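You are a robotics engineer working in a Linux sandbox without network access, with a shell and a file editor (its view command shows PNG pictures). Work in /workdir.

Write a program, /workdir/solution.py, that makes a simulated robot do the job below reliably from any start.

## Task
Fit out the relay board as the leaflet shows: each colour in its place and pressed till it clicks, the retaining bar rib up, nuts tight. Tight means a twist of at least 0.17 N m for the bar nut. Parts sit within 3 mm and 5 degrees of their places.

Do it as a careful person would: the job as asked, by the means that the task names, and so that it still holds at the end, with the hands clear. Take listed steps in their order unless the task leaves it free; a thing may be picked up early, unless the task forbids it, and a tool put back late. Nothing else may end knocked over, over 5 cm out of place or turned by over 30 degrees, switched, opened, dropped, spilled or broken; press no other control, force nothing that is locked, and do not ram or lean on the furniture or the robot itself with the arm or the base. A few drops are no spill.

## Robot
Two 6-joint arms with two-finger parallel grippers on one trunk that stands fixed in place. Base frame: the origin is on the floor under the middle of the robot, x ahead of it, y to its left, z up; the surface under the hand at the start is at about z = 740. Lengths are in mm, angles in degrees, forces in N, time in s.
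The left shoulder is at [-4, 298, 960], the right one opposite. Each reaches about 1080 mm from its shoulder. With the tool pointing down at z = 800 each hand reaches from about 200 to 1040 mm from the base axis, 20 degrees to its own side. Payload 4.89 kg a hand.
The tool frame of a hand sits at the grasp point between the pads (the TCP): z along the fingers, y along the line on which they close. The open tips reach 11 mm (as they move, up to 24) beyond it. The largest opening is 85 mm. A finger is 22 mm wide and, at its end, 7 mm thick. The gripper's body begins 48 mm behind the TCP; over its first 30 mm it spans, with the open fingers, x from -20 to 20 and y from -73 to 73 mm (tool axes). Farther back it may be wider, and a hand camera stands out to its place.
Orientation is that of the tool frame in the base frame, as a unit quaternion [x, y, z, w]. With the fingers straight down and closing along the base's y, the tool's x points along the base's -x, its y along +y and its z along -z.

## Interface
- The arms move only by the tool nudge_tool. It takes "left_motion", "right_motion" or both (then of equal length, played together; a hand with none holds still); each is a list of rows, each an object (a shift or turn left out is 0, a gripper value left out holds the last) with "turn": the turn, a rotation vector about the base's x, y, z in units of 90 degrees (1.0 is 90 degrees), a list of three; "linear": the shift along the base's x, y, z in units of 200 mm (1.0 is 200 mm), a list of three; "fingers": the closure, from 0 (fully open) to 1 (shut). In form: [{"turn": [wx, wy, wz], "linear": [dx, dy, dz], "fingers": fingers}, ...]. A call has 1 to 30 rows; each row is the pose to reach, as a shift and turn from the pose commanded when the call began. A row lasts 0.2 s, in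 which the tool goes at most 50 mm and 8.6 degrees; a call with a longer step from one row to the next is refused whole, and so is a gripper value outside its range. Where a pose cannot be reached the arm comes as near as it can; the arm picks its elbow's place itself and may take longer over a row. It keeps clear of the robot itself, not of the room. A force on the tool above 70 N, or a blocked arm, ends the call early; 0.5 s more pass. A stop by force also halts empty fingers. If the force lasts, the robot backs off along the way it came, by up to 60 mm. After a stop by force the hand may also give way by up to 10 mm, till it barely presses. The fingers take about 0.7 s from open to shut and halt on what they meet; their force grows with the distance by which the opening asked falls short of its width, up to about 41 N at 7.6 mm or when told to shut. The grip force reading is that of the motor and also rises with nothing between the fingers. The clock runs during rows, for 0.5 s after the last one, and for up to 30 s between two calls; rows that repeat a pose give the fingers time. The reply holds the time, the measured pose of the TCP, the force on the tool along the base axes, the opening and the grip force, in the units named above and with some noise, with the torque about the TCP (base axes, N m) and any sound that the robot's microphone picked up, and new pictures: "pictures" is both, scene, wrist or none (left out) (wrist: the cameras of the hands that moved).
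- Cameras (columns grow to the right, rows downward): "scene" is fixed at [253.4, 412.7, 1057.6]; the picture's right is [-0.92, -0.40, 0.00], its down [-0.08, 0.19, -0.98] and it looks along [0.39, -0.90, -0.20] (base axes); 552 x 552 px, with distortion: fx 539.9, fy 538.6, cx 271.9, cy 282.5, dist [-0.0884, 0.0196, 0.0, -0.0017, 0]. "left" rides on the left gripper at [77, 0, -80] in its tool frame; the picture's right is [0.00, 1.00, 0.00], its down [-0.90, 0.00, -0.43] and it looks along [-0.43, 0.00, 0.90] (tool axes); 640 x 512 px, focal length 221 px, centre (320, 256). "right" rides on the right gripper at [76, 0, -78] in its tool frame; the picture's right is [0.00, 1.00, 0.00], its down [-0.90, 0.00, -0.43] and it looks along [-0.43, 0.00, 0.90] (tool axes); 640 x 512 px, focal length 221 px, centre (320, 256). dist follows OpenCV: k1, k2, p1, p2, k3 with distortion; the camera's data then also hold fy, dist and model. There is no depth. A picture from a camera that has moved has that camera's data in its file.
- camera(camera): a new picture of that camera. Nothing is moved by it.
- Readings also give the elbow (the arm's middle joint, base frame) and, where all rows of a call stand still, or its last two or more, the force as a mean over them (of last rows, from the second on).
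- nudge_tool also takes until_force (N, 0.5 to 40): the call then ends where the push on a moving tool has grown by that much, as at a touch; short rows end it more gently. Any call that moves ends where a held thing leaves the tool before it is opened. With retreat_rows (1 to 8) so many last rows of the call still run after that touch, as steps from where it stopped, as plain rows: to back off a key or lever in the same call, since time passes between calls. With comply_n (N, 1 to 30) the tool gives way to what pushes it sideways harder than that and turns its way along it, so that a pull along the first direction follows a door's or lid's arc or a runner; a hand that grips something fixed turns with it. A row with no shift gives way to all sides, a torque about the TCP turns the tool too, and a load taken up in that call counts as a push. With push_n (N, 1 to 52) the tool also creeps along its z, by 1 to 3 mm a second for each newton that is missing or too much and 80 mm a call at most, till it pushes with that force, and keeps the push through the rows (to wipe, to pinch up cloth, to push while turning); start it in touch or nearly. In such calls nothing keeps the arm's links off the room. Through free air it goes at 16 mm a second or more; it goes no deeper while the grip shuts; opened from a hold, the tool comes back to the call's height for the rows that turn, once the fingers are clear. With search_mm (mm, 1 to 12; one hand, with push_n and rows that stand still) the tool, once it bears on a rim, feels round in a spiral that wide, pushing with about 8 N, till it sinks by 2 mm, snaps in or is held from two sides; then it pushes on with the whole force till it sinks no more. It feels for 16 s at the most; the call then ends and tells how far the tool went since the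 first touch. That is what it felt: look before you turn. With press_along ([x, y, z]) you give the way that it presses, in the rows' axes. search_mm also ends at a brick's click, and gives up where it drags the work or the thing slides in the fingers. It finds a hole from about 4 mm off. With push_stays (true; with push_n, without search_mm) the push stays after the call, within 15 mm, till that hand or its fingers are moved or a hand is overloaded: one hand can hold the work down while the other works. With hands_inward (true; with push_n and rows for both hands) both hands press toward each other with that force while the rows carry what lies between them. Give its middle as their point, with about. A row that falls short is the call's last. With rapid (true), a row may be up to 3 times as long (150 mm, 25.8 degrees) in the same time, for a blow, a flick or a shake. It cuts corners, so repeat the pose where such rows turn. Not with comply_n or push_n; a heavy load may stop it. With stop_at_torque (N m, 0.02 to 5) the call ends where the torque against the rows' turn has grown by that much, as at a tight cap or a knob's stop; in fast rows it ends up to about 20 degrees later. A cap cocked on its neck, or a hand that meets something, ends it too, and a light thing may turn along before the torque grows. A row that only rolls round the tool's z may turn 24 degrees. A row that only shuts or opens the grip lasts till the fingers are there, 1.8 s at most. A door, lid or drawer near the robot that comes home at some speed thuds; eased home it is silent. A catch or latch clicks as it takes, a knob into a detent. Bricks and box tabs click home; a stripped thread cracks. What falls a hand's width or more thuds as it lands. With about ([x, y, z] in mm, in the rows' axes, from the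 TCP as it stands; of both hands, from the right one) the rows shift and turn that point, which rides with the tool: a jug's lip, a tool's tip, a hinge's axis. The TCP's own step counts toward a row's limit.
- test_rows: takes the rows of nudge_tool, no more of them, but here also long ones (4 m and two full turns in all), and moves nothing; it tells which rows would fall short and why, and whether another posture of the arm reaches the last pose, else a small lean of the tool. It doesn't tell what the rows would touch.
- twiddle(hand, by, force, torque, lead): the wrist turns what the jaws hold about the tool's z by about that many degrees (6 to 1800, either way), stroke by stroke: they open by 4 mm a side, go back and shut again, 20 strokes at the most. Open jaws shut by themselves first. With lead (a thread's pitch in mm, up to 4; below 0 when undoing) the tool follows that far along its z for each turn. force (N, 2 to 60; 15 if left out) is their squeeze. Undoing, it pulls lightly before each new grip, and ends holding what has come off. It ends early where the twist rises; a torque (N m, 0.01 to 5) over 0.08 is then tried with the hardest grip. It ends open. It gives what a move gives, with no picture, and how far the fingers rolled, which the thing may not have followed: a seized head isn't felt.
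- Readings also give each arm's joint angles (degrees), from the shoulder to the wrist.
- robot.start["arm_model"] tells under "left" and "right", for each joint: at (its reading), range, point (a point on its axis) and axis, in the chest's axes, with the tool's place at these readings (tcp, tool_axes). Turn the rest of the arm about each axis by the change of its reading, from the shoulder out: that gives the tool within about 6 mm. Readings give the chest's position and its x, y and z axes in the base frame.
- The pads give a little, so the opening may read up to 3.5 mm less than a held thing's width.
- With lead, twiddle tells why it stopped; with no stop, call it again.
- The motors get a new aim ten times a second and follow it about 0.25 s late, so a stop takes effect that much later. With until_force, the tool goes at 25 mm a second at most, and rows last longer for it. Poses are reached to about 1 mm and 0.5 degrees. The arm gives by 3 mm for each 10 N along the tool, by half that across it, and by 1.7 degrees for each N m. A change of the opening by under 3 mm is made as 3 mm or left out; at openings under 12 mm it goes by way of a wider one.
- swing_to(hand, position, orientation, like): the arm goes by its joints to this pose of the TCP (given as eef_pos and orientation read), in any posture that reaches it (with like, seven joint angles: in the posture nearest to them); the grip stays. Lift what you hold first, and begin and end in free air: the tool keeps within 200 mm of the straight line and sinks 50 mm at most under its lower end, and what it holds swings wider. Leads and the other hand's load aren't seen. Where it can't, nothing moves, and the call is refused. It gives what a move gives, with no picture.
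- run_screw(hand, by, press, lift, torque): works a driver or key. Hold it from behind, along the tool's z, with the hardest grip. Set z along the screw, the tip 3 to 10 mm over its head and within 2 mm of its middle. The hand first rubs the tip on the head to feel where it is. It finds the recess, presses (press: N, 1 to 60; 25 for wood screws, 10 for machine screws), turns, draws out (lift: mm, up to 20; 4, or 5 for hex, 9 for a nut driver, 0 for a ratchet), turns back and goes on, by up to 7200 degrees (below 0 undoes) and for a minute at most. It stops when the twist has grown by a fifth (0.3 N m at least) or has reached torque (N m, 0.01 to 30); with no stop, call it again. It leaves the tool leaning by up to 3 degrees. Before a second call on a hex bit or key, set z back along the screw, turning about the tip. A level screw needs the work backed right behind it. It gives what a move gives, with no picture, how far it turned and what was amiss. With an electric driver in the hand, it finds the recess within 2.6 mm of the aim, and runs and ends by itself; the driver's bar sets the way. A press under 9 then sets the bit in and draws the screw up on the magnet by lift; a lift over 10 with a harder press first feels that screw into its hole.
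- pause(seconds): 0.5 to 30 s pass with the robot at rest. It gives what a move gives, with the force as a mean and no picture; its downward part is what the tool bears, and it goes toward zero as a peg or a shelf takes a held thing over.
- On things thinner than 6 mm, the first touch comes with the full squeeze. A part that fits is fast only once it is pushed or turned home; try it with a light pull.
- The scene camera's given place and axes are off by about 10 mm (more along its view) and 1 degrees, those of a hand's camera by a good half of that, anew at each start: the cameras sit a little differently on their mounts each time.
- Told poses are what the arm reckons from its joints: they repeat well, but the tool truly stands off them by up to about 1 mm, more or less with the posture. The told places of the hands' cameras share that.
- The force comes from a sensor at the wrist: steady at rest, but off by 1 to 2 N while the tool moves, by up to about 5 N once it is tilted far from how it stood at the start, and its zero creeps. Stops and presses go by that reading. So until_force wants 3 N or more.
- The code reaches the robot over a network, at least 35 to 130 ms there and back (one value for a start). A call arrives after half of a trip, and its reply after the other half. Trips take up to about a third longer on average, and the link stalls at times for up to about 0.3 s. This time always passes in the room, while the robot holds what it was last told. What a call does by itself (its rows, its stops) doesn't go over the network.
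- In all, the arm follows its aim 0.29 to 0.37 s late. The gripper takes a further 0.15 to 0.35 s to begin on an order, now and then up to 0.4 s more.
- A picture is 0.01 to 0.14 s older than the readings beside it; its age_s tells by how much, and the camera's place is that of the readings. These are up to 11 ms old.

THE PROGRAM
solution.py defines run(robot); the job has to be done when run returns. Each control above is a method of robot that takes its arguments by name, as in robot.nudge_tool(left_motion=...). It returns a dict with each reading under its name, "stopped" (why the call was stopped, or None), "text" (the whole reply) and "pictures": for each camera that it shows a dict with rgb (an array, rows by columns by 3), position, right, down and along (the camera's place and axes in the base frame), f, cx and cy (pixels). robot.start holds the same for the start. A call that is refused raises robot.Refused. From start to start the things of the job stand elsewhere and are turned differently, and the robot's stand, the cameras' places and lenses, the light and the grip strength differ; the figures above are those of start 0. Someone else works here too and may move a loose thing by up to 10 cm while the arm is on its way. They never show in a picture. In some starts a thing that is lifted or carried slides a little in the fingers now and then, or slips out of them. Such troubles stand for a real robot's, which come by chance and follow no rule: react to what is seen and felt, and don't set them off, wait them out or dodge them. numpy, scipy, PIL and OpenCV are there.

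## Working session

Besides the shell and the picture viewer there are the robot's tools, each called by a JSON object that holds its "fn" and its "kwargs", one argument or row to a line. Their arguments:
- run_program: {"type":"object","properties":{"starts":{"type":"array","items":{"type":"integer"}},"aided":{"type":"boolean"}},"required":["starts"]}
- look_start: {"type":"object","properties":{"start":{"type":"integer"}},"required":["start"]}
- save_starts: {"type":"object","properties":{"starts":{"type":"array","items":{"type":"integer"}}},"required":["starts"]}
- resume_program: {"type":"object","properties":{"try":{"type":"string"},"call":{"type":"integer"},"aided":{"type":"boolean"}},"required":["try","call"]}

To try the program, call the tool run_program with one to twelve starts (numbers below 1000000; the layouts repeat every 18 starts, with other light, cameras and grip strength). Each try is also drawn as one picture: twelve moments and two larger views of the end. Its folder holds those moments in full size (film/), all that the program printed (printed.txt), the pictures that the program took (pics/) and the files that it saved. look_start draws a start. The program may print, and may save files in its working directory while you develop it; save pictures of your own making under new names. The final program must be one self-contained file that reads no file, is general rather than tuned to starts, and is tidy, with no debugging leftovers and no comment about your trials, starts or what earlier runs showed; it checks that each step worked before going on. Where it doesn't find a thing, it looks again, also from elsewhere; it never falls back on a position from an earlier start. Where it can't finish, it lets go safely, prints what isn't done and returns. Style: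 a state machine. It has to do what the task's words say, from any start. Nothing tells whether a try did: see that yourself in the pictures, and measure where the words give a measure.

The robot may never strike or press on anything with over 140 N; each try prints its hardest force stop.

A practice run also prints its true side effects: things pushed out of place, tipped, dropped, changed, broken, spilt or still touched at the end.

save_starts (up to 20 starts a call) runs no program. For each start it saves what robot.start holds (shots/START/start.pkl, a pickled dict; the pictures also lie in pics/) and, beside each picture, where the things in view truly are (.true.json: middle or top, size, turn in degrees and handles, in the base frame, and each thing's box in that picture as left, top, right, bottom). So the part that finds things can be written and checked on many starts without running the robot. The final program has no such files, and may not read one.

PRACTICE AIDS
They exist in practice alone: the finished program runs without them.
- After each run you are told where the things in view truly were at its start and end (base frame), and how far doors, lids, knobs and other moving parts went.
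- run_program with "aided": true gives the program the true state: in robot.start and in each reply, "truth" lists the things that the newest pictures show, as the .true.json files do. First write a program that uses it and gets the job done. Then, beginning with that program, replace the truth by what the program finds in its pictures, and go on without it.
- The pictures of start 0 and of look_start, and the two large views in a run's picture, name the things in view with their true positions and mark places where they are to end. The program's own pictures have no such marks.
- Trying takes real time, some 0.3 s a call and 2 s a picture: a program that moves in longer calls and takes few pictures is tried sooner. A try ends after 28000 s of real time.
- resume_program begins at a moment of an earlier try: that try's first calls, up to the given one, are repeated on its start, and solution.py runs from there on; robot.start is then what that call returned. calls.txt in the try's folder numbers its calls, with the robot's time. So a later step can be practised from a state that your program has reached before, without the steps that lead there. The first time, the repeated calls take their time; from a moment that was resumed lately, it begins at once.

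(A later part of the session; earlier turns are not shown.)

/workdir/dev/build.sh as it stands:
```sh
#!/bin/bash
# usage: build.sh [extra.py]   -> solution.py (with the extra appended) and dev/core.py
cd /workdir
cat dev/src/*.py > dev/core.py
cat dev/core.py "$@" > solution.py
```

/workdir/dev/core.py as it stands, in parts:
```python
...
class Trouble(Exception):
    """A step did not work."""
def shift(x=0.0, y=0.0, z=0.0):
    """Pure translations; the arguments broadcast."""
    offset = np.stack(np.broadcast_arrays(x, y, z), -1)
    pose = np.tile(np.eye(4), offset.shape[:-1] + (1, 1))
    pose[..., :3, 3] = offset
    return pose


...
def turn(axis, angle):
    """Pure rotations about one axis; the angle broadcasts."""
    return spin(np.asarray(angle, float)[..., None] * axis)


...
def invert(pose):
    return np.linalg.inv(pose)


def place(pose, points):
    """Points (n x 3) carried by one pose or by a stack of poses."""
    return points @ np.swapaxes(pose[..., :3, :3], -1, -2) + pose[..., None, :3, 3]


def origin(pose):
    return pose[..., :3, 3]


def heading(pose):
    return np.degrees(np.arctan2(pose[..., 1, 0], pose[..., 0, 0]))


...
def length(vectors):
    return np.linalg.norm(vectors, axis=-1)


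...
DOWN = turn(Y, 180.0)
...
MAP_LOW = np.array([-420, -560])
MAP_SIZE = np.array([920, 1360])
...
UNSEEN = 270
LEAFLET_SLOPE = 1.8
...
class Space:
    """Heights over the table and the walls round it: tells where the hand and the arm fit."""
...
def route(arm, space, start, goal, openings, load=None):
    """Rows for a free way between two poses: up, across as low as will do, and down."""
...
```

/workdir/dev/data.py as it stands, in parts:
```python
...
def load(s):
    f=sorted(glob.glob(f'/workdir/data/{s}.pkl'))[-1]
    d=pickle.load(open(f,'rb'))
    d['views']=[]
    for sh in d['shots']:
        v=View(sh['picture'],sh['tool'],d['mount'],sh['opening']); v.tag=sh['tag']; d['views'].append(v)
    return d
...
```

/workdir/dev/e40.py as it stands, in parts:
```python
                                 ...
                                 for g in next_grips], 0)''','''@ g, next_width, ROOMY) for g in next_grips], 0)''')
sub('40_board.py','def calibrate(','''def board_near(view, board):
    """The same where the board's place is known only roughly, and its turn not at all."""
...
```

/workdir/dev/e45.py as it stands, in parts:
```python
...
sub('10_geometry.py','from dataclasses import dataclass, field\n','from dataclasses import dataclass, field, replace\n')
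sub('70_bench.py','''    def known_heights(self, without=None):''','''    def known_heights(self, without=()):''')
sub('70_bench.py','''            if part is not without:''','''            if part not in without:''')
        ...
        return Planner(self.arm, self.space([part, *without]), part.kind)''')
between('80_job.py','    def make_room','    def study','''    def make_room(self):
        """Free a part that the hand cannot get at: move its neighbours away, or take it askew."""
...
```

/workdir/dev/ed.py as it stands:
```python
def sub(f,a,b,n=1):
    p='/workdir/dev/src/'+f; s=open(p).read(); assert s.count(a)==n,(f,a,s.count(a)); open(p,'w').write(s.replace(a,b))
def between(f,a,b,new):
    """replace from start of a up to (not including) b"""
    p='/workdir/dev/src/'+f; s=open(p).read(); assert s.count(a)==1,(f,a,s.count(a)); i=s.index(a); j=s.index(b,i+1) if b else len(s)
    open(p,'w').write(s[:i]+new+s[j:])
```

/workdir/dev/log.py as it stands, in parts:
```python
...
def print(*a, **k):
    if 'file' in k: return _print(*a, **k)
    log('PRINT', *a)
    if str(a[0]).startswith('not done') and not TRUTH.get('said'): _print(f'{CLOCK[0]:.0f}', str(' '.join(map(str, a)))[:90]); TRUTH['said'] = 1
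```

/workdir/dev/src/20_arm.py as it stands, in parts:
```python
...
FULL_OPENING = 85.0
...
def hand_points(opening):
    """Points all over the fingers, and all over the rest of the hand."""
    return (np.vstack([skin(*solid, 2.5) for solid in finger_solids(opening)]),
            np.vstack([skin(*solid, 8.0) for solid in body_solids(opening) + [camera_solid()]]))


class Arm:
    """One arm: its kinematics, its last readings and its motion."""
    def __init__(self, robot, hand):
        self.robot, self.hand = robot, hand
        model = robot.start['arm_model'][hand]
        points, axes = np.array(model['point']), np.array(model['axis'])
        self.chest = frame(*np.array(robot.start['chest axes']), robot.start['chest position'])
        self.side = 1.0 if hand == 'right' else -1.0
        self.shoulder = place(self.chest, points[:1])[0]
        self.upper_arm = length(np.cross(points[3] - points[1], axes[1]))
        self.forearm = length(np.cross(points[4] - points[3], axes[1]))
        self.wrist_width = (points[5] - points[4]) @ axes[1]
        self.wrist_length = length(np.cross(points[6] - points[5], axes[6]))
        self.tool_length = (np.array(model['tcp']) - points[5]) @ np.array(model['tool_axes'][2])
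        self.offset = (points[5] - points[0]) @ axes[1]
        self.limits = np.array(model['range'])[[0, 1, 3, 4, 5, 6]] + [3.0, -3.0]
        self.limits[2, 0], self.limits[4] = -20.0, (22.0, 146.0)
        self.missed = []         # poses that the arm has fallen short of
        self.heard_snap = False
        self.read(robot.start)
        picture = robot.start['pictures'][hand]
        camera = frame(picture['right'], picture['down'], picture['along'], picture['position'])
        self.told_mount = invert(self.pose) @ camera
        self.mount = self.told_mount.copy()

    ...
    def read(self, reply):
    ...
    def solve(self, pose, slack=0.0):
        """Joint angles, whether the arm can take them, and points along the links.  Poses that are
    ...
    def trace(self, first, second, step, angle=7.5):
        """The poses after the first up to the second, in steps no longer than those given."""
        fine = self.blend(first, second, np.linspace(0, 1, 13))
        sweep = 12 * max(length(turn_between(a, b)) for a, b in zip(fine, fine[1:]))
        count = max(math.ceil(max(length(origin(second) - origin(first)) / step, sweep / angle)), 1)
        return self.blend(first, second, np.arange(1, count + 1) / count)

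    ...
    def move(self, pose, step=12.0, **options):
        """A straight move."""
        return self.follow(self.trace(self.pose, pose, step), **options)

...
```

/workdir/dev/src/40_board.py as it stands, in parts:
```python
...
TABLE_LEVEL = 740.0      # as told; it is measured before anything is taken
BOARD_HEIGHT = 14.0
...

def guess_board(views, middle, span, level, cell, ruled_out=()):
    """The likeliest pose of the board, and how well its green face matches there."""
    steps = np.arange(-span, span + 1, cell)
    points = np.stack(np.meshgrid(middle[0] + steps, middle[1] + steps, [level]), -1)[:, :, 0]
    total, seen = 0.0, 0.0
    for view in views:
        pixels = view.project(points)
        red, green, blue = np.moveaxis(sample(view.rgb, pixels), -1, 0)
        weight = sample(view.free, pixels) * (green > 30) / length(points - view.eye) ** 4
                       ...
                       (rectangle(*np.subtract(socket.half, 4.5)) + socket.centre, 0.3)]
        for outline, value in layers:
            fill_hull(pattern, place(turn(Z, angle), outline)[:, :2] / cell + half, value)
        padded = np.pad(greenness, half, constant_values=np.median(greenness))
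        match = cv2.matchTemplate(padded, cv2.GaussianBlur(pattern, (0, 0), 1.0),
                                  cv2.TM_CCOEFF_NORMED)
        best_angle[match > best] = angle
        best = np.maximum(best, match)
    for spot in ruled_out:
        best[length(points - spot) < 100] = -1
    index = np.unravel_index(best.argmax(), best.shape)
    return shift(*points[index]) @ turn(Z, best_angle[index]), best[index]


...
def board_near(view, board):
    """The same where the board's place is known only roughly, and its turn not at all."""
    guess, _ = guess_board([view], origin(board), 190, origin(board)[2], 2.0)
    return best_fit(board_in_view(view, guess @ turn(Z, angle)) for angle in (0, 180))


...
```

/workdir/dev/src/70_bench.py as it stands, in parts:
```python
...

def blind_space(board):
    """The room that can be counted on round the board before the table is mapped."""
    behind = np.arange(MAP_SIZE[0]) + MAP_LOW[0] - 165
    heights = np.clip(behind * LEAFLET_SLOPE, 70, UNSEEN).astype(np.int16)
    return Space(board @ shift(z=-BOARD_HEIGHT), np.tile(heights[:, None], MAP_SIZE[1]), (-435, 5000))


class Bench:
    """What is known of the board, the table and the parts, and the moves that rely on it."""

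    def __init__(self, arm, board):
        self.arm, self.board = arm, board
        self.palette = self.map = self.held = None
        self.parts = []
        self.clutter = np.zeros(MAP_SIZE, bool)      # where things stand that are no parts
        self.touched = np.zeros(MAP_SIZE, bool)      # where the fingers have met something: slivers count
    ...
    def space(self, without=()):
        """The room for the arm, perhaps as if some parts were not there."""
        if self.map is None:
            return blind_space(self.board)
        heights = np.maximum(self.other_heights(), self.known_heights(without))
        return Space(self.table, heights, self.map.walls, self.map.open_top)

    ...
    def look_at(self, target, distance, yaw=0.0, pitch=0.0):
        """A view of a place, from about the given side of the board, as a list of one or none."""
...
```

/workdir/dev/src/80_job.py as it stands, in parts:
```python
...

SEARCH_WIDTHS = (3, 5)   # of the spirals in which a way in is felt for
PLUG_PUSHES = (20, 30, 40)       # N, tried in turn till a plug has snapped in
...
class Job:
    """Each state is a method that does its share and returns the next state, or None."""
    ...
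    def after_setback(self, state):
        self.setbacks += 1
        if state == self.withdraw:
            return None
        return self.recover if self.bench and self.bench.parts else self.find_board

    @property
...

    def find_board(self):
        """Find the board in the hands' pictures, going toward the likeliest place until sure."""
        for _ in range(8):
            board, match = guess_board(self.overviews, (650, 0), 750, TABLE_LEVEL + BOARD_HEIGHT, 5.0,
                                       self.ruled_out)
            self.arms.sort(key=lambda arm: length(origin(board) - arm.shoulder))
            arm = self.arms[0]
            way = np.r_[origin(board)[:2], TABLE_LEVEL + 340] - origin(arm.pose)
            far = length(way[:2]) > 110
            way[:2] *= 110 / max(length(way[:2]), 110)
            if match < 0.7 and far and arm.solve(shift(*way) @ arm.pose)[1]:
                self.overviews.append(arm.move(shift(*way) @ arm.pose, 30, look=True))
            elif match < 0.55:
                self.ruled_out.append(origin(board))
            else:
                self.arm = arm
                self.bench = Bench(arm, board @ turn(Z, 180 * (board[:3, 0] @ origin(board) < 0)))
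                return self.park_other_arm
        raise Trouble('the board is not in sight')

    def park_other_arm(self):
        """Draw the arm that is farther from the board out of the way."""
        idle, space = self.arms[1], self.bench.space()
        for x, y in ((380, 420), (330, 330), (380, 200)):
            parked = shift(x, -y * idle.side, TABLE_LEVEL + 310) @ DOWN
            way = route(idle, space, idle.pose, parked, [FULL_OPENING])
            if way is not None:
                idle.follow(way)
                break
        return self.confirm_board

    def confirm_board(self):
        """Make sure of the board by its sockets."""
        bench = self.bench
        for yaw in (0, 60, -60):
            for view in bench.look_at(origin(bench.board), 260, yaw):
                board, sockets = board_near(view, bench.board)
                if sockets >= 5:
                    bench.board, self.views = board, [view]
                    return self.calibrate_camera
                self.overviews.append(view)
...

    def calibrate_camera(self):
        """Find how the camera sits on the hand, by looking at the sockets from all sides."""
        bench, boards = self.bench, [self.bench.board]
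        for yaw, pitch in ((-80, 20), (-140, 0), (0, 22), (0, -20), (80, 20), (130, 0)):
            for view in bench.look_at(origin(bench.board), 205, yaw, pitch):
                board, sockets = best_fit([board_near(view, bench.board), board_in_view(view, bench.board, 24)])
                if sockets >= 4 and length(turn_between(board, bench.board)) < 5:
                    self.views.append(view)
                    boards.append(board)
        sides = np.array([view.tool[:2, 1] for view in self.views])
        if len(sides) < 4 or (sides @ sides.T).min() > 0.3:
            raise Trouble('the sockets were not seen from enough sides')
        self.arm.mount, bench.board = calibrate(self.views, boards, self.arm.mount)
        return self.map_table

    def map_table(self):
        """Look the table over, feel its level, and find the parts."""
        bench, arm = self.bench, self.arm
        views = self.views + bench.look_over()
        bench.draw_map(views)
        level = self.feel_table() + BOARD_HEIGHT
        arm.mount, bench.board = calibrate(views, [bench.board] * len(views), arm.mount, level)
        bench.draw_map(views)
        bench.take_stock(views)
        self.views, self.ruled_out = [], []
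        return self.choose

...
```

```bash
cd /workdir/dev; cat > e46.py <<'E'
from ed import *
sub('40_board.py','def guess_board(views, middle, span, level, cell, ruled_out=()):','def guess_board(views, middle, span, level, cell):')
sub('40_board.py','''    for spot in ruled_out:
        best[length(points - spot) < 100] = -1
''','')
between('70_bench.py','def blind_space(board):','class Bench:','''def blind_space(board, arm):
    """The room that can be counted on before the table is mapped: round the board, and as far to
    the side as the arm stands already."""
    behind = np.arange(MAP_SIZE[0]) + MAP_LOW[0] - 165
    heights = np.clip(behind * LEAFLET_SLOPE, 70, UNSEEN).astype(np.int16)
    links = place(invert(board), arm.solve(arm.pose)[2])
    hand = place(invert(board) @ arm.pose, hand_points(FULL_OPENING)[1])
    wall = min(-435, links[:, 1].min() - 50, hand[:, 1].min() - 17)
    return Space(board @ shift(z=-BOARD_HEIGHT), np.tile(heights[:, None], MAP_SIZE[1]), (wall, 5000))


''')
sub('70_bench.py','return blind_space(self.board)','return blind_space(self.board, self.arm)')
between('80_job.py','    def find_board(self):','    def calibrate_camera(self):','''    def find_board(self):
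        """Find the board in the hands' pictures, and take the arm that is nearer to it."""
        board, match = guess_board(self.overviews, (650, 0), 750, TABLE_LEVEL + BOARD_HEIGHT, 5.0)
        if match < max(0.7 - 0.04 * self.setbacks, 0.55):
            raise Trouble('the board is not plain to see yet')
        self.arms.sort(key=lambda arm: length(origin(board) - arm.shoulder))
        self.arm = self.arms[0]
        self.bench = Bench(self.arm, board @ turn(Z, 180 * (board[:3, 0] @ origin(board) < 0)))
        return self.park_other_arm

    def look_about(self):
        """Look ahead with both hands from between where they began, for there is room there."""
        pitch, yaw = OUTLOOKS[(self.setbacks - 1) % len(OUTLOOKS)]
        level, middle = TABLE_LEVEL + 350, np.mean([arm.outset for arm in self.arms], 0)
        for arm in self.arms:
            x, y, _ = arm.outset + 0.22 * 2 * (middle - arm.outset)
            arm.move(shift(z=max(level - origin(arm.pose)[2], 0)) @ arm.pose, 30)
            outlook = shift(x, y, level) @ turn(Z, yaw) @ turn(Y, -pitch) @ DOWN
            self.overviews.append(arm.move(outlook, 30, look=True))
        return self.find_board

    def park_other_arm(self):
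        """Draw the arm that is farther from the board out of the way."""
        idle = self.arms[1]
        for x, y in ((380, 420), (330, 330), (380, 200)):
            parked = shift(x, -y * idle.side, TABLE_LEVEL + 310) @ DOWN
            way = route(idle, blind_space(self.bench.board, idle), idle.pose, parked, [FULL_OPENING])
            if way is not None:
                idle.follow(way)
                break
        return self.confirm_board

    def confirm_board(self):
        """Make sure of the board by its sockets."""
        bench = self.bench
        for yaw in (0, 60, -60):
            for view in bench.look_at(origin(bench.board), 260, yaw):
                board, sockets = board_near(view, bench.board)
                if sockets >= 5:
                    bench.board, self.views = board, [view]
                    return self.calibrate_camera
                self.overviews.append(view)
        raise Trouble('the sockets were not seen')

''')
sub('80_job.py','''        return self.recover if self.bench and self.bench.parts else self.find_board
''','''        return self.recover if self.bench and self.bench.parts else self.look_about
''')
sub('80_job.py','''        self.views, self.ruled_out = [], []
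''','''        self.views, self.setbacks = [], 0
''')
sub('80_job.py','''SEARCH_WIDTHS = (3, 5) ''','''OUTLOOKS = ((25, 0), (20, 25), (20, -25), (35, 0), (5, 0))       # pitch and yaw of a hand that seeks the board
SEARCH_WIDTHS = (3, 5) ''')
sub('20_arm.py','''        self.read(robot.start)
''','''        self.read(robot.start)
        self.outset = origin(self.pose)
''')
E
./py e46.py && ./build.sh && cat > t33.py <<'E'
from data import *
import json,types,os
boards={s:pickle.load(open(f'/workdir/data/det{s}.pkl','rb'))['board'] for s in range(18)}
def wallgap(T,arm,poses):
    poses=np.array(poses)
    l=place(invert(T),arm.solve(poses)[2])[...,1].min()-42
    h=place(invert(T)@poses,hand_points(85)[1])[...,1].min()
    return min(l,h)+447
for s in map(int,sys.argv[1:]):
    robot=types.SimpleNamespace(start=pickle.load(open(f'/workdir/shots/{s}/start.pkl','rb')))
    arms=[Arm(robot,h) for h in ('right','left')]; T=boards[s%18]
    out=[f'start gap {wallgap(T,arms[0],[arms[0].pose]):.0f}']
    rng=np.random.default_rng(s)
    def trial(tag):
        bad=0;gap=1e9
        for k in range(4):
            b=T@shift(*rng.uniform(-20,20,2))@turn(Z,(-5,5,-7,0)[k])
            arm,idle=sorted(arms,key=lambda a:length(origin(b)-a.shoulder))
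            ok=False
            for x,y in ((380,420),(330,330),(380,200)):
                way=route(idle,blind_space(b,idle),idle.pose,shift(x,-y*idle.side,1050)@DOWN,[85])
                if way is not None: ok=True; gap=min(gap,wallgap(T,idle,way)); break
            bench=Bench(arm,b); got=[]
            def follow(way,*a): got.append(way); return types.SimpleNamespace()
            arm.follow=follow; bench.notice=lambda *a:None
            bench.look_at(origin(b),260,0)
            if got: gap=min(gap,wallgap(T,arm,got[0]))
            bad+=(not ok)+10*(not got)
        out.append(f'{tag} bad {bad} gap {gap:.0f}')
    trial('direct')
    middle=np.mean([a.outset for a in arms],0); gap=1e9; bad=0; near=1e9
    for n,(pitch,yaw) in enumerate(OUTLOOKS):
        for arm in arms:
            x,y,_=arm.outset+0.44*(middle-arm.outset)
            o=shift(x,y,1090)@turn(Z,yaw)@turn(Y,-pitch)@DOWN
            way=arm.trace(arm.pose,o,30); bad+=not arm.solve(way)[1].all(); gap=min(gap,wallgap(T,arm,way)); arm.pose=o
        a,b=[np.vstack([a.solve(a.pose)[2],place(a.pose,hand_points(85)[1][::5])]) for a in arms]
        near=min(near,length(a[:,None]-b).min())
        if n==0: trial('after')
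    out.append(f'outlooks bad {bad} gap {gap:.0f} near {near:.0f}')
    print(s,s%18,*out,sep=' | ',flush=True)
E
./py t33.py 250 $(seq 2000 2029) > /tmp/a.txt & ./py t33.py $(seq 2030 2059) > /tmp/b.txt; wait; cat /tmp/a.txt /tmp/b.txt | sort -t'|' -k2,2n | sed 's/ | /|/g'
```

```text
2016|0|start gap 199|direct bad 0 gap 196|after bad 0 gap 231|outlooks bad 0 gap 215 near 94
2034|0|start gap 195|direct bad 0 gap 196|after bad 0 gap 241|outlooks bad 0 gap 212 near 90
2052|0|start gap 108|direct bad 0 gap 124|after bad 0 gap 207|outlooks bad 0 gap 129 near 162
2017|1|start gap 73|direct bad 0 gap 89|after bad 0 gap 179|outlooks bad 0 gap 96 near 174
2035|1|start gap 162|direct bad 0 gap 170|after bad 0 gap 238|outlooks bad 0 gap 182 near 136
2053|1|start gap 138|direct bad 0 gap 143|after bad 0 gap 213|outlooks bad 0 gap 164 near 137
2000|2|start gap 218|direct bad 0 gap 175|after bad 0 gap 175|outlooks bad 0 gap 248 near 123
2018|2|start gap 275|direct bad 0 gap 175|after bad 0 gap 175|outlooks bad 0 gap 303 near 138
2036|2|start gap 222|direct bad 0 gap 175|after bad 0 gap 175|outlooks bad 0 gap 256 near 126
2054|2|start gap 221|direct bad 0 gap 175|after bad 0 gap 175|outlooks bad 0 gap 246 near 154
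2001|3|start gap 162|direct bad 0 gap 167|after bad 0 gap 224|outlooks bad 0 gap 179 near 102
2019|3|start gap 29|direct bad 0 gap 52|after bad 0 gap 138|outlooks bad 0 gap 51 near 167
2037|3|start gap 151|direct bad 0 gap 152|after bad 0 gap 203|outlooks bad 0 gap 165 near 94
2055|3|start gap 98|direct bad 0 gap 118|after bad 0 gap 181|outlooks bad 0 gap 118 near 102
2002|4|start gap 157|direct bad 0 gap 160|after bad 0 gap 210|outlooks bad 0 gap 173 near 94
2020|4|start gap 161|direct bad 0 gap 160|after bad 0 gap 206|outlooks bad 0 gap 179 near 75
2038|4|start gap 136|direct bad 0 gap 139|after bad 0 gap 193|outlooks bad 0 gap 155 near 80
2056|4|start gap 122|direct bad 0 gap 122|after bad 0 gap 185|outlooks bad 0 gap 141 near 170
2003|5|start gap 61|direct bad 0 gap 72|after bad 0 gap 154|outlooks bad 0 gap 81 near 144
2021|5|start gap 57|direct bad 0 gap 69|after bad 0 gap 153|outlooks bad 0 gap 83 near 155
2039|5|start gap 149|direct bad 0 gap 152|after bad 0 gap 219|outlooks bad 0 gap 169 near 118
2057|5|start gap 81|direct bad 0 gap 91|after bad 0 gap 180|outlooks bad 0 gap 102 near 185
2004|6|start gap 132|direct bad 0 gap 135|after bad 0 gap 199|outlooks bad 0 gap 148 near 141
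2022|6|start gap 123|direct bad 0 gap 129|after bad 0 gap 193|outlooks bad 0 gap 143 near 103
2040|6|start gap 121|direct bad 0 gap 125|after bad 0 gap 189|outlooks bad 0 gap 137 near 129
2058|6|start gap 78|direct bad 0 gap 96|after bad 0 gap 168|outlooks bad 0 gap 100 near 119
2005|7|start gap 57|direct bad 0 gap 65|after bad 0 gap 155|outlooks bad 0 gap 80 near 175
2023|7|start gap 150|direct bad 0 gap 146|after bad 0 gap 195|outlooks bad 0 gap 169 near 92
2041|7|start gap 112|direct bad 0 gap 117|after bad 0 gap 185|outlooks bad 0 gap 134 near 126
2059|7|start gap 68|direct bad 0 gap 76|after bad 0 gap 151|outlooks bad 0 gap 88 near 150
2006|8|start gap 128|direct bad 0 gap 134|after bad 0 gap 199|outlooks bad 0 gap 150 near 138
2024|8|start gap 120|direct bad 0 gap 128|after bad 0 gap 197|outlooks bad 0 gap 142 near 130
2042|8|start gap 104|direct bad 0 gap 112|after bad 0 gap 182|outlooks bad 0 gap 122 near 147
2007|9|start gap 151|direct bad 0 gap 152|after bad 0 gap 205|outlooks bad 0 gap 164 near 102
2025|9|start gap 83|direct bad 0 gap 99|after bad 0 gap 180|outlooks bad 0 gap 103 near 159
2043|9|start gap 153|direct bad 0 gap 162|after bad 0 gap 222|outlooks bad 0 gap 172 near 111
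2008|10|start gap 175|direct bad 0 gap 174|after bad 0 gap 229|outlooks bad 0 gap 196 near 149
2026|10|start gap 142|direct bad 0 gap 152|after bad 0 gap 226|outlooks bad 0 gap 160 near 132
2044|10|start gap 171|direct bad 0 gap 181|after bad 0 gap 235|outlooks bad 0 gap 188 near 125
2009|11|start gap 96|direct bad 0 gap 114|after bad 0 gap 193|outlooks bad 0 gap 121 near 149
2027|11|start gap 166|direct bad 0 gap 173|after bad 0 gap 221|outlooks bad 0 gap 180 near 111
2045|11|start gap 92|direct bad 0 gap 115|after bad 0 gap 197|outlooks bad 0 gap 113 near 164
2010|12|start gap 124|direct bad 0 gap 136|after bad 0 gap 199|outlooks bad 0 gap 143 near 105
2028|12|start gap 62|direct bad 0 gap 84|after bad 0 gap 170|outlooks bad 0 gap 84 near 183
2046|12|start gap 112|direct bad 0 gap 124|after bad 0 gap 193|outlooks bad 0 gap 133 near 128
2011|13|start gap 130|direct bad 0 gap 137|after bad 0 gap 215|outlooks bad 0 gap 148 near 168
2029|13|start gap 173|direct bad 0 gap 176|after bad 0 gap 222|outlooks bad 0 gap 193 near 132
2047|13|start gap 143|direct bad 0 gap 155|after bad 0 gap 223|outlooks bad 0 gap 164 near 117
2012|14|start gap 99|direct bad 0 gap 113|after bad 0 gap 200|outlooks bad 0 gap 121 near 188
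2030|14|start gap 206|direct bad 0 gap 204|after bad 0 gap 242|outlooks bad 0 gap 218 near 87
2048|14|start gap 216|direct bad 0 gap 213|after bad 0 gap 239|outlooks bad 0 gap 230 near 116
2013|15|start gap 60|direct bad 0 gap 75|after bad 0 gap 172|outlooks bad 0 gap 85 near 196
2031|15|start gap 119|direct bad 0 gap 133|after bad 0 gap 206|outlooks bad 0 gap 143 near 142
2049|15|start gap 157|direct bad 0 gap 161|after bad 0 gap 223|outlooks bad 0 gap 174 near 131
2014|16|start gap 94|direct bad 0 gap 101|after bad 0 gap 175|outlooks bad 0 gap 114 near 173
2032|16|start gap 13|direct bad 0 gap 32|after bad 0 gap 129|outlooks bad 0 gap 38 near 176
2050|16|start gap 92|direct bad 0 gap 101|after bad 0 gap 175|outlooks bad 0 gap 112 near 177
250|16|start gap 24|direct bad 0 gap 41|after bad 0 gap 131|outlooks bad 0 gap 47 near 181
2015|17|start gap 115|direct bad 0 gap 130|after bad 0 gap 205|outlooks bad 0 gap 134 near 152
2033|17|start gap 113|direct bad 0 gap 126|after bad 0 gap 200|outlooks bad 0 gap 131 near 134
2051|17|start gap 171|direct bad 0 gap 178|after bad 0 gap 242|outlooks bad 0 gap 189 near 91
```

```bash
cd /workdir/dev; cat > e47.py <<'E'
from ed import *
between('80_job.py','    def look_about(self):','    def park_other_arm(self):','''    def look_about(self):
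        """Draw each hand toward the front of its shoulder, and look ahead from there."""
        pitch, yaw = OUTLOOKS[(self.setbacks - 1) % len(OUTLOOKS)]
        level = TABLE_LEVEL + 350
        for arm in self.arms:
            x, y, _ = (origin(arm.pose) + arm.shoulder + 560 * X) / 2
            arm.move(shift(z=max(level - origin(arm.pose)[2], 0)) @ arm.pose, 30)
            outlook = shift(x, y, level) @ turn(Z, yaw) @ turn(Y, -pitch) @ DOWN
            self.overviews.append(arm.move(outlook, 30, look=True))
        return self.find_board

''')
sub('20_arm.py','''        self.outset = origin(self.pose)
''','')
E
./py e47.py && ./build.sh && sed -i 's/middle=np.mean(\[a.outset for a in arms\],0); //; s/x,y,_=arm.outset+0.44\*(middle-arm.outset)/x,y,_=(origin(arm.pose)+arm.shoulder+560*X)\/2/' t33.py
./py t33.py 250 $(seq 2000 2029) > /tmp/a.txt & ./py t33.py $(seq 2030 2059) > /tmp/b.txt; wait; cat /tmp/a.txt /tmp/b.txt | python3 -c "
import sys,re
rows=[list(map(int,re.findall(r'-?\d+',l))) for l in sys.stdin]
import numpy as np
r=np.array(rows); print('start lay gap0 bad gap bad gap bad gap near'); print(r.min(0)); print(r.max(0)); print(r[r[:,1]==2]); print((r[:,8]-r[:,2])[r[:,1]!=2].min())"
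cat > early.py <<'E'


# ---- development: stop after the calibration
_guess = guess_board
def guess_board(views, middle, span, level, cell):
    b, m = _guess(views, middle, span, level, cell)
    if cell == 5.0: print('guess', len(views), origin(b)[:2], round(float(heading(b))), round(float(m), 2))
    return b, m
def _stop(self):
    print('board', origin(self.bench.board).round(), round(float(heading(self.bench.board)), 1), len(self.views)); self.todo = []
Job.map_table = _stop
E
./build.sh dev/early.py
```

```text
start lay gap0 bad gap bad gap bad gap near
[250   0  13   0  32   0 108   0  17 470]
[2059   17  275    0  213    0  216    0  186  578]
[[2000    2  218    0  175    0  172    0   17  518]
 [2018    2  275    0  175    0  175    0   19  529]
 [2036    2  222    0  175    0  174    0   18  512]
 [2054    2  221    0  175    0  174    0   17  545]]
-34
```

```bash
cd /workdir/dev; cat > e47.py <<'E'
from ed import *
between('80_job.py','    def look_about(self):','    def park_other_arm(self):','''    def look_about(self):
        """Look ahead with both hands; one that stands far out to the side is drawn in for that."""
        pitch, yaw = OUTLOOKS[(self.setbacks - 1) % len(OUTLOOKS)]
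        level = TABLE_LEVEL + 350
        for arm in self.arms:
            x, y, z = origin(arm.pose)
            arm.move(shift(z=max(level - z, 0)) @ arm.pose, 30)
            outlook = shift(x, np.clip(y, -480, 480), level) @ turn(Z, yaw) @ turn(Y, -pitch) @ DOWN
            self.overviews.append(arm.move(outlook, 30, look=True))
        return self.find_board

''')
E
./py e47.py && ./build.sh && sed -i 's/x,y,_=(origin(arm.pose)+arm.shoulder+560\*X)\/2/x,y,_=origin(arm.pose); y=np.clip(y,-480,480)/' t33.py
./py t33.py 250 $(seq 2000 2029) > /tmp/a.txt & ./py t33.py $(seq 2030 2059) > /tmp/b.txt; wait; cat /tmp/a.txt /tmp/b.txt | python3 -c "
import sys,re
rows=[list(map(int,re.findall(r'-?\d+',l))) for l in sys.stdin]
import numpy as np
r=np.array(rows); print('start lay gap0 bad gap bad gap bad gap near'); print(r.min(0)); print(r.max(0)); print(r[r[:,1]==2]); print(r[np.argsort(r[:,8])[:4]])"
./build.sh dev/early.py
```

```text
start lay gap0 bad gap bad gap bad gap near
[250   0  13   0  32   0 133   0  39 241]
[2059   17  275    0  213    0  223    0  287  418]
[[2000    2  218    0  175    0  175    0  230  340]
 [2018    2  275    0  175    0  175    0  287  350]
 [2036    2  222    0  175    0  175    0  235  343]
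 [2054    2  221    0  175    0  175    0  234  353]]
[[2032   16   13    0   32    0  153    0   39  254]
 [ 250   16   24    0   41    0  155    0   49  276]
 [2019    3   29    0   52    0  143    0   52  283]
 [2021    5   57    0   69    0  133    0   77  309]]
```

{"fn": "run_program", "kwargs": {
  "starts": [250,2018,2000,2021,2041,2032,2049]
}}

```text
start 250: the program ran to its end; ended at 41 s after 8 calls; force stops 0; side effects: none; picture: runs/034_start250/film.png
truly, at the start (base frame, mm): retaining bar middle [565.0, -204.0, 761.0], turned 40.0 degrees; pillar middle [542.0, -434.0, 762.0], turned 94.0 degrees; pillar middle [719.0, -376.0, 762.0], turned 143.0 degrees; orange relay middle [769.0, -429.0, 750.0], turned 8.0 degrees; blue relay middle [591.0, -42.0, 750.0], turned -108.0 degrees; blue relay middle [728.0, -118.0, 750.0], turned 133.0 degrees; orange relay middle [755.0, -5.0, 750.0], turned 108.0 degrees; red fuse plug middle [530.0, -362.0, 746.0], turned -39.0 degrees; yellow fuse plug middle [684.0, -11.0, 746.0], turned 60.0 degrees; brown fuse plug middle [509.0, -75.0, 746.0], turned 144.0 degrees; green terminal block middle [534.0, -516.0, 748.0], turned -2.0 degrees; green terminal block middle [763.0, -375.0, 748.0], turned -52.0 degrees; grey terminal block middle [532.0, -631.0, 748.0], turned 27.0 degrees; green terminal block middle [589.0, -660.0, 748.0], turned 160.0 degrees; bar nut middle [469.0, -497.0, 748.0], turned 110.0 degrees; bar nut middle [634.0, -519.0, 748.0], turned 70.0 degrees
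truly, at the end (base frame, mm): retaining bar middle [565.0, -204.0, 761.0], turned 40.0 degrees; pillar middle [542.0, -434.0, 762.0], turned 94.0 degrees; pillar middle [719.0, -376.0, 762.0], turned 143.0 degrees; orange relay middle [769.0, -429.0, 750.0], turned 8.0 degrees; blue relay middle [591.0, -42.0, 750.0], turned -108.0 degrees; blue relay middle [728.0, -118.0, 750.0], turned 133.0 degrees; orange relay middle [755.0, -5.0, 750.0], turned 108.0 degrees; red fuse plug middle [530.0, -362.0, 746.0], turned -39.0 degrees; yellow fuse plug middle [684.0, -11.0, 746.0], turned 60.0 degrees; brown fuse plug middle [509.0, -75.0, 746.0], turned 144.0 degrees; green terminal block middle [534.0, -516.0, 748.0], turned -2.0 degrees; green terminal block middle [763.0, -375.0, 748.0], turned -52.0 degrees; bar nut middle [469.0, -497.0, 748.0], turned 110.0 degrees; bar nut middle [634.0, -519.0, 748.0], turned 70.0 degrees; relay leaflet middle [914.0, -310.0, 873.0], turned -90.0 degrees; guide bar middle [480.0, 310.0, 757.0], turned -90.0 degrees
guess 2 [ 620. -310.] -5 0.74
board [ 631. -311.  754.] 0.4 7

start 2018: the program ran to its end; ended at 46 s after 12 calls; force stops 0; side effects: none; picture: runs/034_start2018/film.png
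truly, at the start (base frame, mm): retaining bar middle [704.0, 194.0, 761.0], turned -45.0 degrees; pillar middle [1029.0, 190.0, 762.0], turned 47.0 degrees; pillar middle [1019.0, 272.0, 762.0], turned -21.0 degrees; orange relay middle [921.0, 355.0, 750.0], turned 135.0 degrees; blue relay middle [848.0, 421.0, 750.0], turned 84.0 degrees; blue relay middle [540.0, 332.0, 750.0], turned -160.0 degrees; orange relay middle [641.0, 168.0, 750.0], turned 84.0 degrees; red fuse plug middle [691.0, 480.0, 746.0], turned 122.0 degrees; yellow fuse plug middle [623.0, 373.0, 746.0], turned -3.0 degrees; brown fuse plug middle [637.0, 615.0, 746.0], turned -177.0 degrees; green terminal block middle [664.0, 416.0, 748.0], turned -2.0 degrees; green terminal block middle [781.0, 51.0, 748.0], turned 86.0 degrees; grey terminal block middle [880.0, 148.0, 748.0], turned 95.0 degrees; green terminal block middle [1054.0, 227.0, 748.0], turned -60.0 degrees; bar nut middle [996.0, 109.0, 748.0], turned 64.0 degrees; bar nut middle [739.0, 94.0, 748.0], turned 51.0 degrees
truly, at the end (base frame, mm): retaining bar middle [704.0, 194.0, 761.0], turned -45.0 degrees; pillar middle [1029.0, 190.0, 762.0], turned 47.0 degrees; pillar middle [1019.0, 272.0, 762.0], turned -21.0 degrees; orange relay middle [921.0, 355.0, 750.0], turned 135.0 degrees; blue relay middle [848.0, 421.0, 750.0], turned 84.0 degrees; blue relay middle [540.0, 332.0, 750.0], turned -160.0 degrees; orange relay middle [641.0, 168.0, 750.0], turned 84.0 degrees; red fuse plug middle [691.0, 480.0, 746.0], turned 122.0 degrees; yellow fuse plug middle [623.0, 373.0, 746.0], turned -3.0 degrees; brown fuse plug middle [637.0, 615.0, 746.0], turned -177.0 degrees; green terminal block middle [664.0, 416.0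, 748.0], turned -2.0 degrees; green terminal block middle [781.0, 51.0, 748.0], turned 86.0 degrees; grey terminal block middle [880.0, 148.0, 748.0], turned 95.0 degrees; green terminal block middle [1054.0, 227.0, 748.0], turned -60.0 degrees; bar nut middle [996.0, 109.0, 748.0], turned 64.0 degrees; bar nut middle [739.0, 94.0, 748.0], turned 51.0 degrees
guess 2 [965. -20.] 135 0.46
find_board: the board is not plain to see yet
guess 4 [815. 295.] 45 0.86
board [806. 297. 753.] 46.2 7

start 2000: the program ran to its end; ended at 47 s after 12 calls; force stops 0; side effects: none; picture: runs/034_start2000/film.png
truly, at the start (base frame, mm): retaining bar middle [704.0, 194.0, 761.0], turned -45.0 degrees; pillar middle [1029.0, 190.0, 762.0], turned 47.0 degrees; pillar middle [1019.0, 272.0, 762.0], turned -21.0 degrees; orange relay middle [921.0, 355.0, 750.0], turned 135.0 degrees; blue relay middle [848.0, 421.0, 750.0], turned 84.0 degrees; blue relay middle [540.0, 332.0, 750.0], turned -160.0 degrees; orange relay middle [641.0, 168.0, 750.0], turned 84.0 degrees; red fuse plug middle [691.0, 480.0, 746.0], turned 122.0 degrees; yellow fuse plug middle [623.0, 373.0, 746.0], turned -3.0 degrees; brown fuse plug middle [637.0, 615.0, 746.0], turned -177.0 degrees; green terminal block middle [664.0, 416.0, 748.0], turned -2.0 degrees; green terminal block middle [781.0, 51.0, 748.0], turned 86.0 degrees; grey terminal block middle [880.0, 148.0, 748.0], turned 95.0 degrees; green terminal block middle [1054.0, 227.0, 748.0], turned -60.0 degrees; bar nut middle [996.0, 109.0, 748.0], turned 64.0 degrees; bar nut middle [739.0, 94.0, 748.0], turned 51.0 degrees
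truly, at the end (base frame, mm): retaining bar middle [704.0, 194.0, 761.0], turned -45.0 degrees; pillar middle [1029.0, 190.0, 762.0], turned 47.0 degrees; pillar middle [1019.0, 272.0, 762.0], turned -21.0 degrees; orange relay middle [921.0, 355.0, 750.0], turned 135.0 degrees; blue relay middle [848.0, 421.0, 750.0], turned 84.0 degrees; blue relay middle [540.0, 332.0, 750.0], turned -160.0 degrees; orange relay middle [641.0, 168.0, 750.0], turned 84.0 degrees; red fuse plug middle [691.0, 480.0, 746.0], turned 122.0 degrees; yellow fuse plug middle [623.0, 373.0, 746.0], turned -3.0 degrees; green terminal block middle [664.0, 416.0, 748.0], turned -2.0 degrees; green terminal block middle [781.0, 51.0, 748.0], turned 86.0 degrees; grey terminal block middle [880.0, 148.0, 748.0], turned 95.0 degrees; green terminal block middle [1054.0, 227.0, 748.0], turned -60.0 degrees; bar nut middle [996.0, 109.0, 748.0], turned 64.0 degrees; bar nut middle [739.0, 94.0, 748.0], turned 51.0 degrees; relay leaflet middle [1089.0, 417.0, 873.0], turned -44.0 degrees
guess 2 [795. 305.] 50 0.56
find_board: the board is not plain to see yet
guess 4 [795. 300.] 45 0.82
board [806. 298. 754.] 44.8 7

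start 2021: the program ran to its end; ended at 47 s after 12 calls; force stops 0; side effects: none; picture: runs/034_start2021/film.png
truly, at the start (base frame, mm): retaining bar middle [700.0, -294.0, 756.0], turned 100.0 degrees; pillar middle [690.0, -501.0, 762.0], turned -36.0 degrees; pillar middle [882.0, -522.0, 762.0], turned -169.0 degrees; orange relay middle [733.0, -134.0, 750.0], turned 46.0 degrees; blue relay middle [629.0, -203.0, 750.0], turned 118.0 degrees; blue relay middle [1030.0, -29.0, 750.0], turned -104.0 degrees; orange relay middle [785.0, -33.0, 750.0], turned 40.0 degrees; red fuse plug middle [874.0, -97.0, 746.0], turned -107.0 degrees; yellow fuse plug middle [654.0, -78.0, 746.0], turned -90.0 degrees; brown fuse plug middle [830.0, -159.0, 746.0], turned -19.0 degrees; green terminal block middle [750.0, -597.0, 748.0], turned 91.0 degrees; green terminal block middle [778.0, -665.0, 748.0], turned 61.0 degrees; grey terminal block middle [929.0, -574.0, 748.0], turned -21.0 degrees; green terminal block middle [921.0, -380.0, 748.0], turned -3.0 degrees; bar nut middle [673.0, -446.0, 748.0], turned 70.0 degrees; bar nut middle [703.0, -589.0, 748.0], turned -80.0 degrees
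truly, at the end (base frame, mm): retaining bar middle [700.0, -294.0, 756.0], turned 100.0 degrees; pillar middle [690.0, -501.0, 762.0], turned -36.0 degrees; pillar middle [882.0, -522.0, 762.0], turned -169.0 degrees; orange relay middle [733.0, -134.0, 750.0], turned 46.0 degrees; blue relay middle [629.0, -203.0, 750.0], turned 118.0 degrees; blue relay middle [1030.0, -29.0, 750.0], turned -104.0 degrees; orange relay middle [785.0, -33.0, 750.0], turned 40.0 degrees; red fuse plug middle [874.0, -97.0, 746.0], turned -107.0 degrees; yellow fuse plug middle [654.0, -78.0, 746.0], turned -90.0 degrees; brown fuse plug middle [830.0, -159.0, 746.0], turned -19.0 degrees; green terminal block middle [750.0, -597.0, 748.0], turned 91.0 degrees; green terminal block middle [778.0, -665.0, 748.0], turned 61.0 degrees; grey terminal block middle [929.0, -574.0, 748.0], turned -21.0 degrees; green terminal block middle [921.0, -380.0, 748.0], turned -3.0 degrees; bar nut middle [673.0, -446.0, 748.0], turned 70.0 degrees; bar nut middle [703.0, -589.0, 748.0], turned -80.0 degrees
guess 2 [ 830. -305.] 0 0.54
find_board: the board is not plain to see yet
guess 4 [ 830. -305.] 175 0.77
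board [ 830. -311.  753.] 0.5 7

start 2041: the program ran to its end; ended at 47 s after 12 calls; force stops 0; side effects: none; picture: runs/034_start2041/film.png
truly, at the start (base frame, mm): retaining bar middle [554.0, -319.0, 755.0], turned 75.0 degrees; pillar middle [656.0, -487.0, 762.0], turned -71.0 degrees; pillar middle [782.0, -490.0, 762.0], turned 82.0 degrees; orange relay middle [844.0, -379.0, 750.0], turned -96.0 degrees; blue relay middle [857.0, -162.0, 750.0], turned -65.0 degrees; blue relay middle [681.0, -19.0, 750.0], turned 164.0 degrees; orange relay middle [616.0, -156.0, 750.0], turned 5.0 degrees; red fuse plug middle [568.0, -95.0, 746.0], turned 43.0 degrees; yellow fuse plug middle [805.0, -62.0, 746.0], turned 47.0 degrees; brown fuse plug middle [840.0, -241.0, 746.0], turned 134.0 degrees; green terminal block middle [724.0, -470.0, 748.0], turned -110.0 degrees; green terminal block middle [919.0, -593.0, 748.0], turned -48.0 degrees; grey terminal block middle [555.0, -478.0, 748.0], turned 172.0 degrees; green terminal block middle [826.0, -439.0, 748.0], turned 104.0 degrees; bar nut middle [821.0, -575.0, 748.0], turned -87.0 degrees; bar nut middle [756.0, -682.0, 748.0], turned -140.0 degrees
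truly, at the end (base frame, mm): retaining bar middle [554.0, -319.0, 755.0], turned 75.0 degrees; pillar middle [656.0, -487.0, 762.0], turned -71.0 degrees; pillar middle [782.0, -490.0, 762.0], turned 82.0 degrees; orange relay middle [844.0, -379.0, 750.0], turned -96.0 degrees; blue relay middle [857.0, -162.0, 750.0], turned -65.0 degrees; blue relay middle [681.0, -19.0, 750.0], turned 164.0 degrees; orange relay middle [616.0, -156.0, 750.0], turned 5.0 degrees; red fuse plug middle [568.0, -95.0, 746.0], turned 43.0 degrees; yellow fuse plug middle [805.0, -62.0, 746.0], turned 47.0 degrees; brown fuse plug middle [840.0, -241.0, 746.0], turned 134.0 degrees; green terminal block middle [724.0, -470.0, 748.0], turned -110.0 degrees; green terminal block middle [919.0, -593.0, 748.0], turned -48.0 degrees; grey terminal block middle [555.0, -478.0, 748.0], turned 172.0 degrees; green terminal block middle [826.0, -439.0, 748.0], turned 104.0 degrees; bar nut middle [821.0, -575.0, 748.0], turned -87.0 degrees; bar nut middle [756.0, -682.0, 748.0], turned -140.0 degrees
guess 2 [ 740. -315.] 0 0.55
find_board: the board is not plain to see yet
guess 4 [ 735. -315.] 175 0.73
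board [ 730. -311.  752.] 0.5 7

start 2032: the program ran to its end; ended at 42 s after 8 calls; force stops 0; side effects: none; picture: runs/034_start2032/film.png
truly, at the start (base frame, mm): retaining bar middle [565.0, -204.0, 761.0], turned 40.0 degrees; pillar middle [542.0, -434.0, 762.0], turned 94.0 degrees; pillar middle [719.0, -376.0, 762.0], turned 143.0 degrees; orange relay middle [769.0, -429.0, 750.0], turned 8.0 degrees; blue relay middle [591.0, -42.0, 750.0], turned -108.0 degrees; blue relay middle [728.0, -118.0, 750.0], turned 133.0 degrees; orange relay middle [755.0, -5.0, 750.0], turned 108.0 degrees; red fuse plug middle [530.0, -362.0, 746.0], turned -39.0 degrees; yellow fuse plug middle [684.0, -11.0, 746.0], turned 60.0 degrees; brown fuse plug middle [509.0, -75.0, 746.0], turned 144.0 degrees; green terminal block middle [534.0, -516.0, 748.0], turned -2.0 degrees; green terminal block middle [763.0, -375.0, 748.0], turned -52.0 degrees; grey terminal block middle [532.0, -631.0, 748.0], turned 27.0 degrees; green terminal block middle [589.0, -660.0, 748.0], turned 160.0 degrees; bar nut middle [469.0, -497.0, 748.0], turned 110.0 degrees; bar nut middle [634.0, -519.0, 748.0], turned 70.0 degrees
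truly, at the end (base frame, mm): retaining bar middle [565.0, -204.0, 761.0], turned 40.0 degrees; pillar middle [542.0, -434.0, 762.0], turned 94.0 degrees; pillar middle [719.0, -376.0, 762.0], turned 143.0 degrees; orange relay middle [769.0, -429.0, 750.0], turned 8.0 degrees; blue relay middle [591.0, -42.0, 750.0], turned -108.0 degrees; blue relay middle [728.0, -118.0, 750.0], turned 133.0 degrees; orange relay middle [755.0, -5.0, 750.0], turned 108.0 degrees; red fuse plug middle [530.0, -362.0, 746.0], turned -39.0 degrees; yellow fuse plug middle [684.0, -11.0, 746.0], turned 60.0 degrees; brown fuse plug middle [509.0, -75.0, 746.0], turned 144.0 degrees; green terminal block middle [534.0, -516.0, 748.0], turned -2.0 degrees; green terminal block middle [763.0, -375.0, 748.0], turned -52.0 degrees; grey terminal block middle [532.0, -631.0, 748.0], turned 27.0 degrees; green terminal block middle [589.0, -660.0, 748.0], turned 160.0 degrees; bar nut middle [469.0, -497.0, 748.0], turned 110.0 degrees; bar nut middle [634.0, -519.0, 748.0], turned 70.0 degrees
guess 2 [ 630. -310.] 0 0.78
board [ 631. -312.  755.] 0.1 7

start 2049: the program ran to its end; ended at 48 s after 12 calls; force stops 0; side effects: none; picture: runs/034_start2049/film.png
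truly, at the start (base frame, mm): retaining bar middle [604.0, -390.0, 761.0], turned 90.0 degrees; pillar middle [572.0, -700.0, 762.0], turned 45.0 degrees; pillar middle [658.0, -529.0, 762.0], turned 8.0 degrees; orange relay middle [680.0, -201.0, 750.0], turned 77.0 degrees; blue relay middle [594.0, -119.0, 750.0], turned -131.0 degrees; blue relay middle [711.0, -124.0, 750.0], turned -132.0 degrees; orange relay middle [522.0, -240.0, 750.0], turned -59.0 degrees; red fuse plug middle [463.0, -218.0, 746.0], turned 3.0 degrees; yellow fuse plug middle [533.0, -98.0, 746.0], turned 101.0 degrees; brown fuse plug middle [462.0, -123.0, 746.0], turned 129.0 degrees; green terminal block middle [743.0, -344.0, 748.0], turned 53.0 degrees; green terminal block middle [528.0, -580.0, 748.0], turned -175.0 degrees; grey terminal block middle [499.0, -495.0, 748.0], turned 75.0 degrees; green terminal block middle [436.0, -661.0, 748.0], turned -56.0 degrees; bar nut middle [499.0, -325.0, 748.0], turned -160.0 degrees; bar nut middle [731.0, -493.0, 748.0], turned -92.0 degrees
truly, at the end (base frame, mm): retaining bar middle [604.0, -390.0, 761.0], turned 90.0 degrees; pillar middle [572.0, -700.0, 762.0], turned 45.0 degrees; pillar middle [658.0, -529.0, 762.0], turned 8.0 degrees; orange relay middle [680.0, -201.0, 750.0], turned 77.0 degrees; blue relay middle [594.0, -119.0, 750.0], turned -131.0 degrees; blue relay middle [711.0, -124.0, 750.0], turned -132.0 degrees; orange relay middle [522.0, -240.0, 750.0], turned -59.0 degrees; red fuse plug middle [463.0, -218.0, 746.0], turned 3.0 degrees; yellow fuse plug middle [533.0, -98.0, 746.0], turned 101.0 degrees; brown fuse plug middle [462.0, -123.0, 746.0], turned 129.0 degrees; green terminal block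 middle [743.0, -344.0, 748.0], turned 53.0 degrees; green terminal block middle [528.0, -580.0, 748.0], turned -175.0 degrees; grey terminal block middle [499.0, -495.0, 748.0], turned 75.0 degrees; green terminal block middle [436.0, -661.0, 748.0], turned -56.0 degrees; bar nut middle [499.0, -325.0, 748.0], turned -160.0 degrees; bar nut middle [731.0, -493.0, 748.0], turned -92.0 degrees
guess 2 [ 620. -355.] -180 0.64
find_board: the board is not plain to see yet
guess 4 [ 620. -355.] -180 0.68
board [ 630. -360.  754.] -0.1 7
```

```bash
cd /workdir; cp -r dev/src bak/src_10; dev/build.sh dev/log.py
```

```text
(no output)
```

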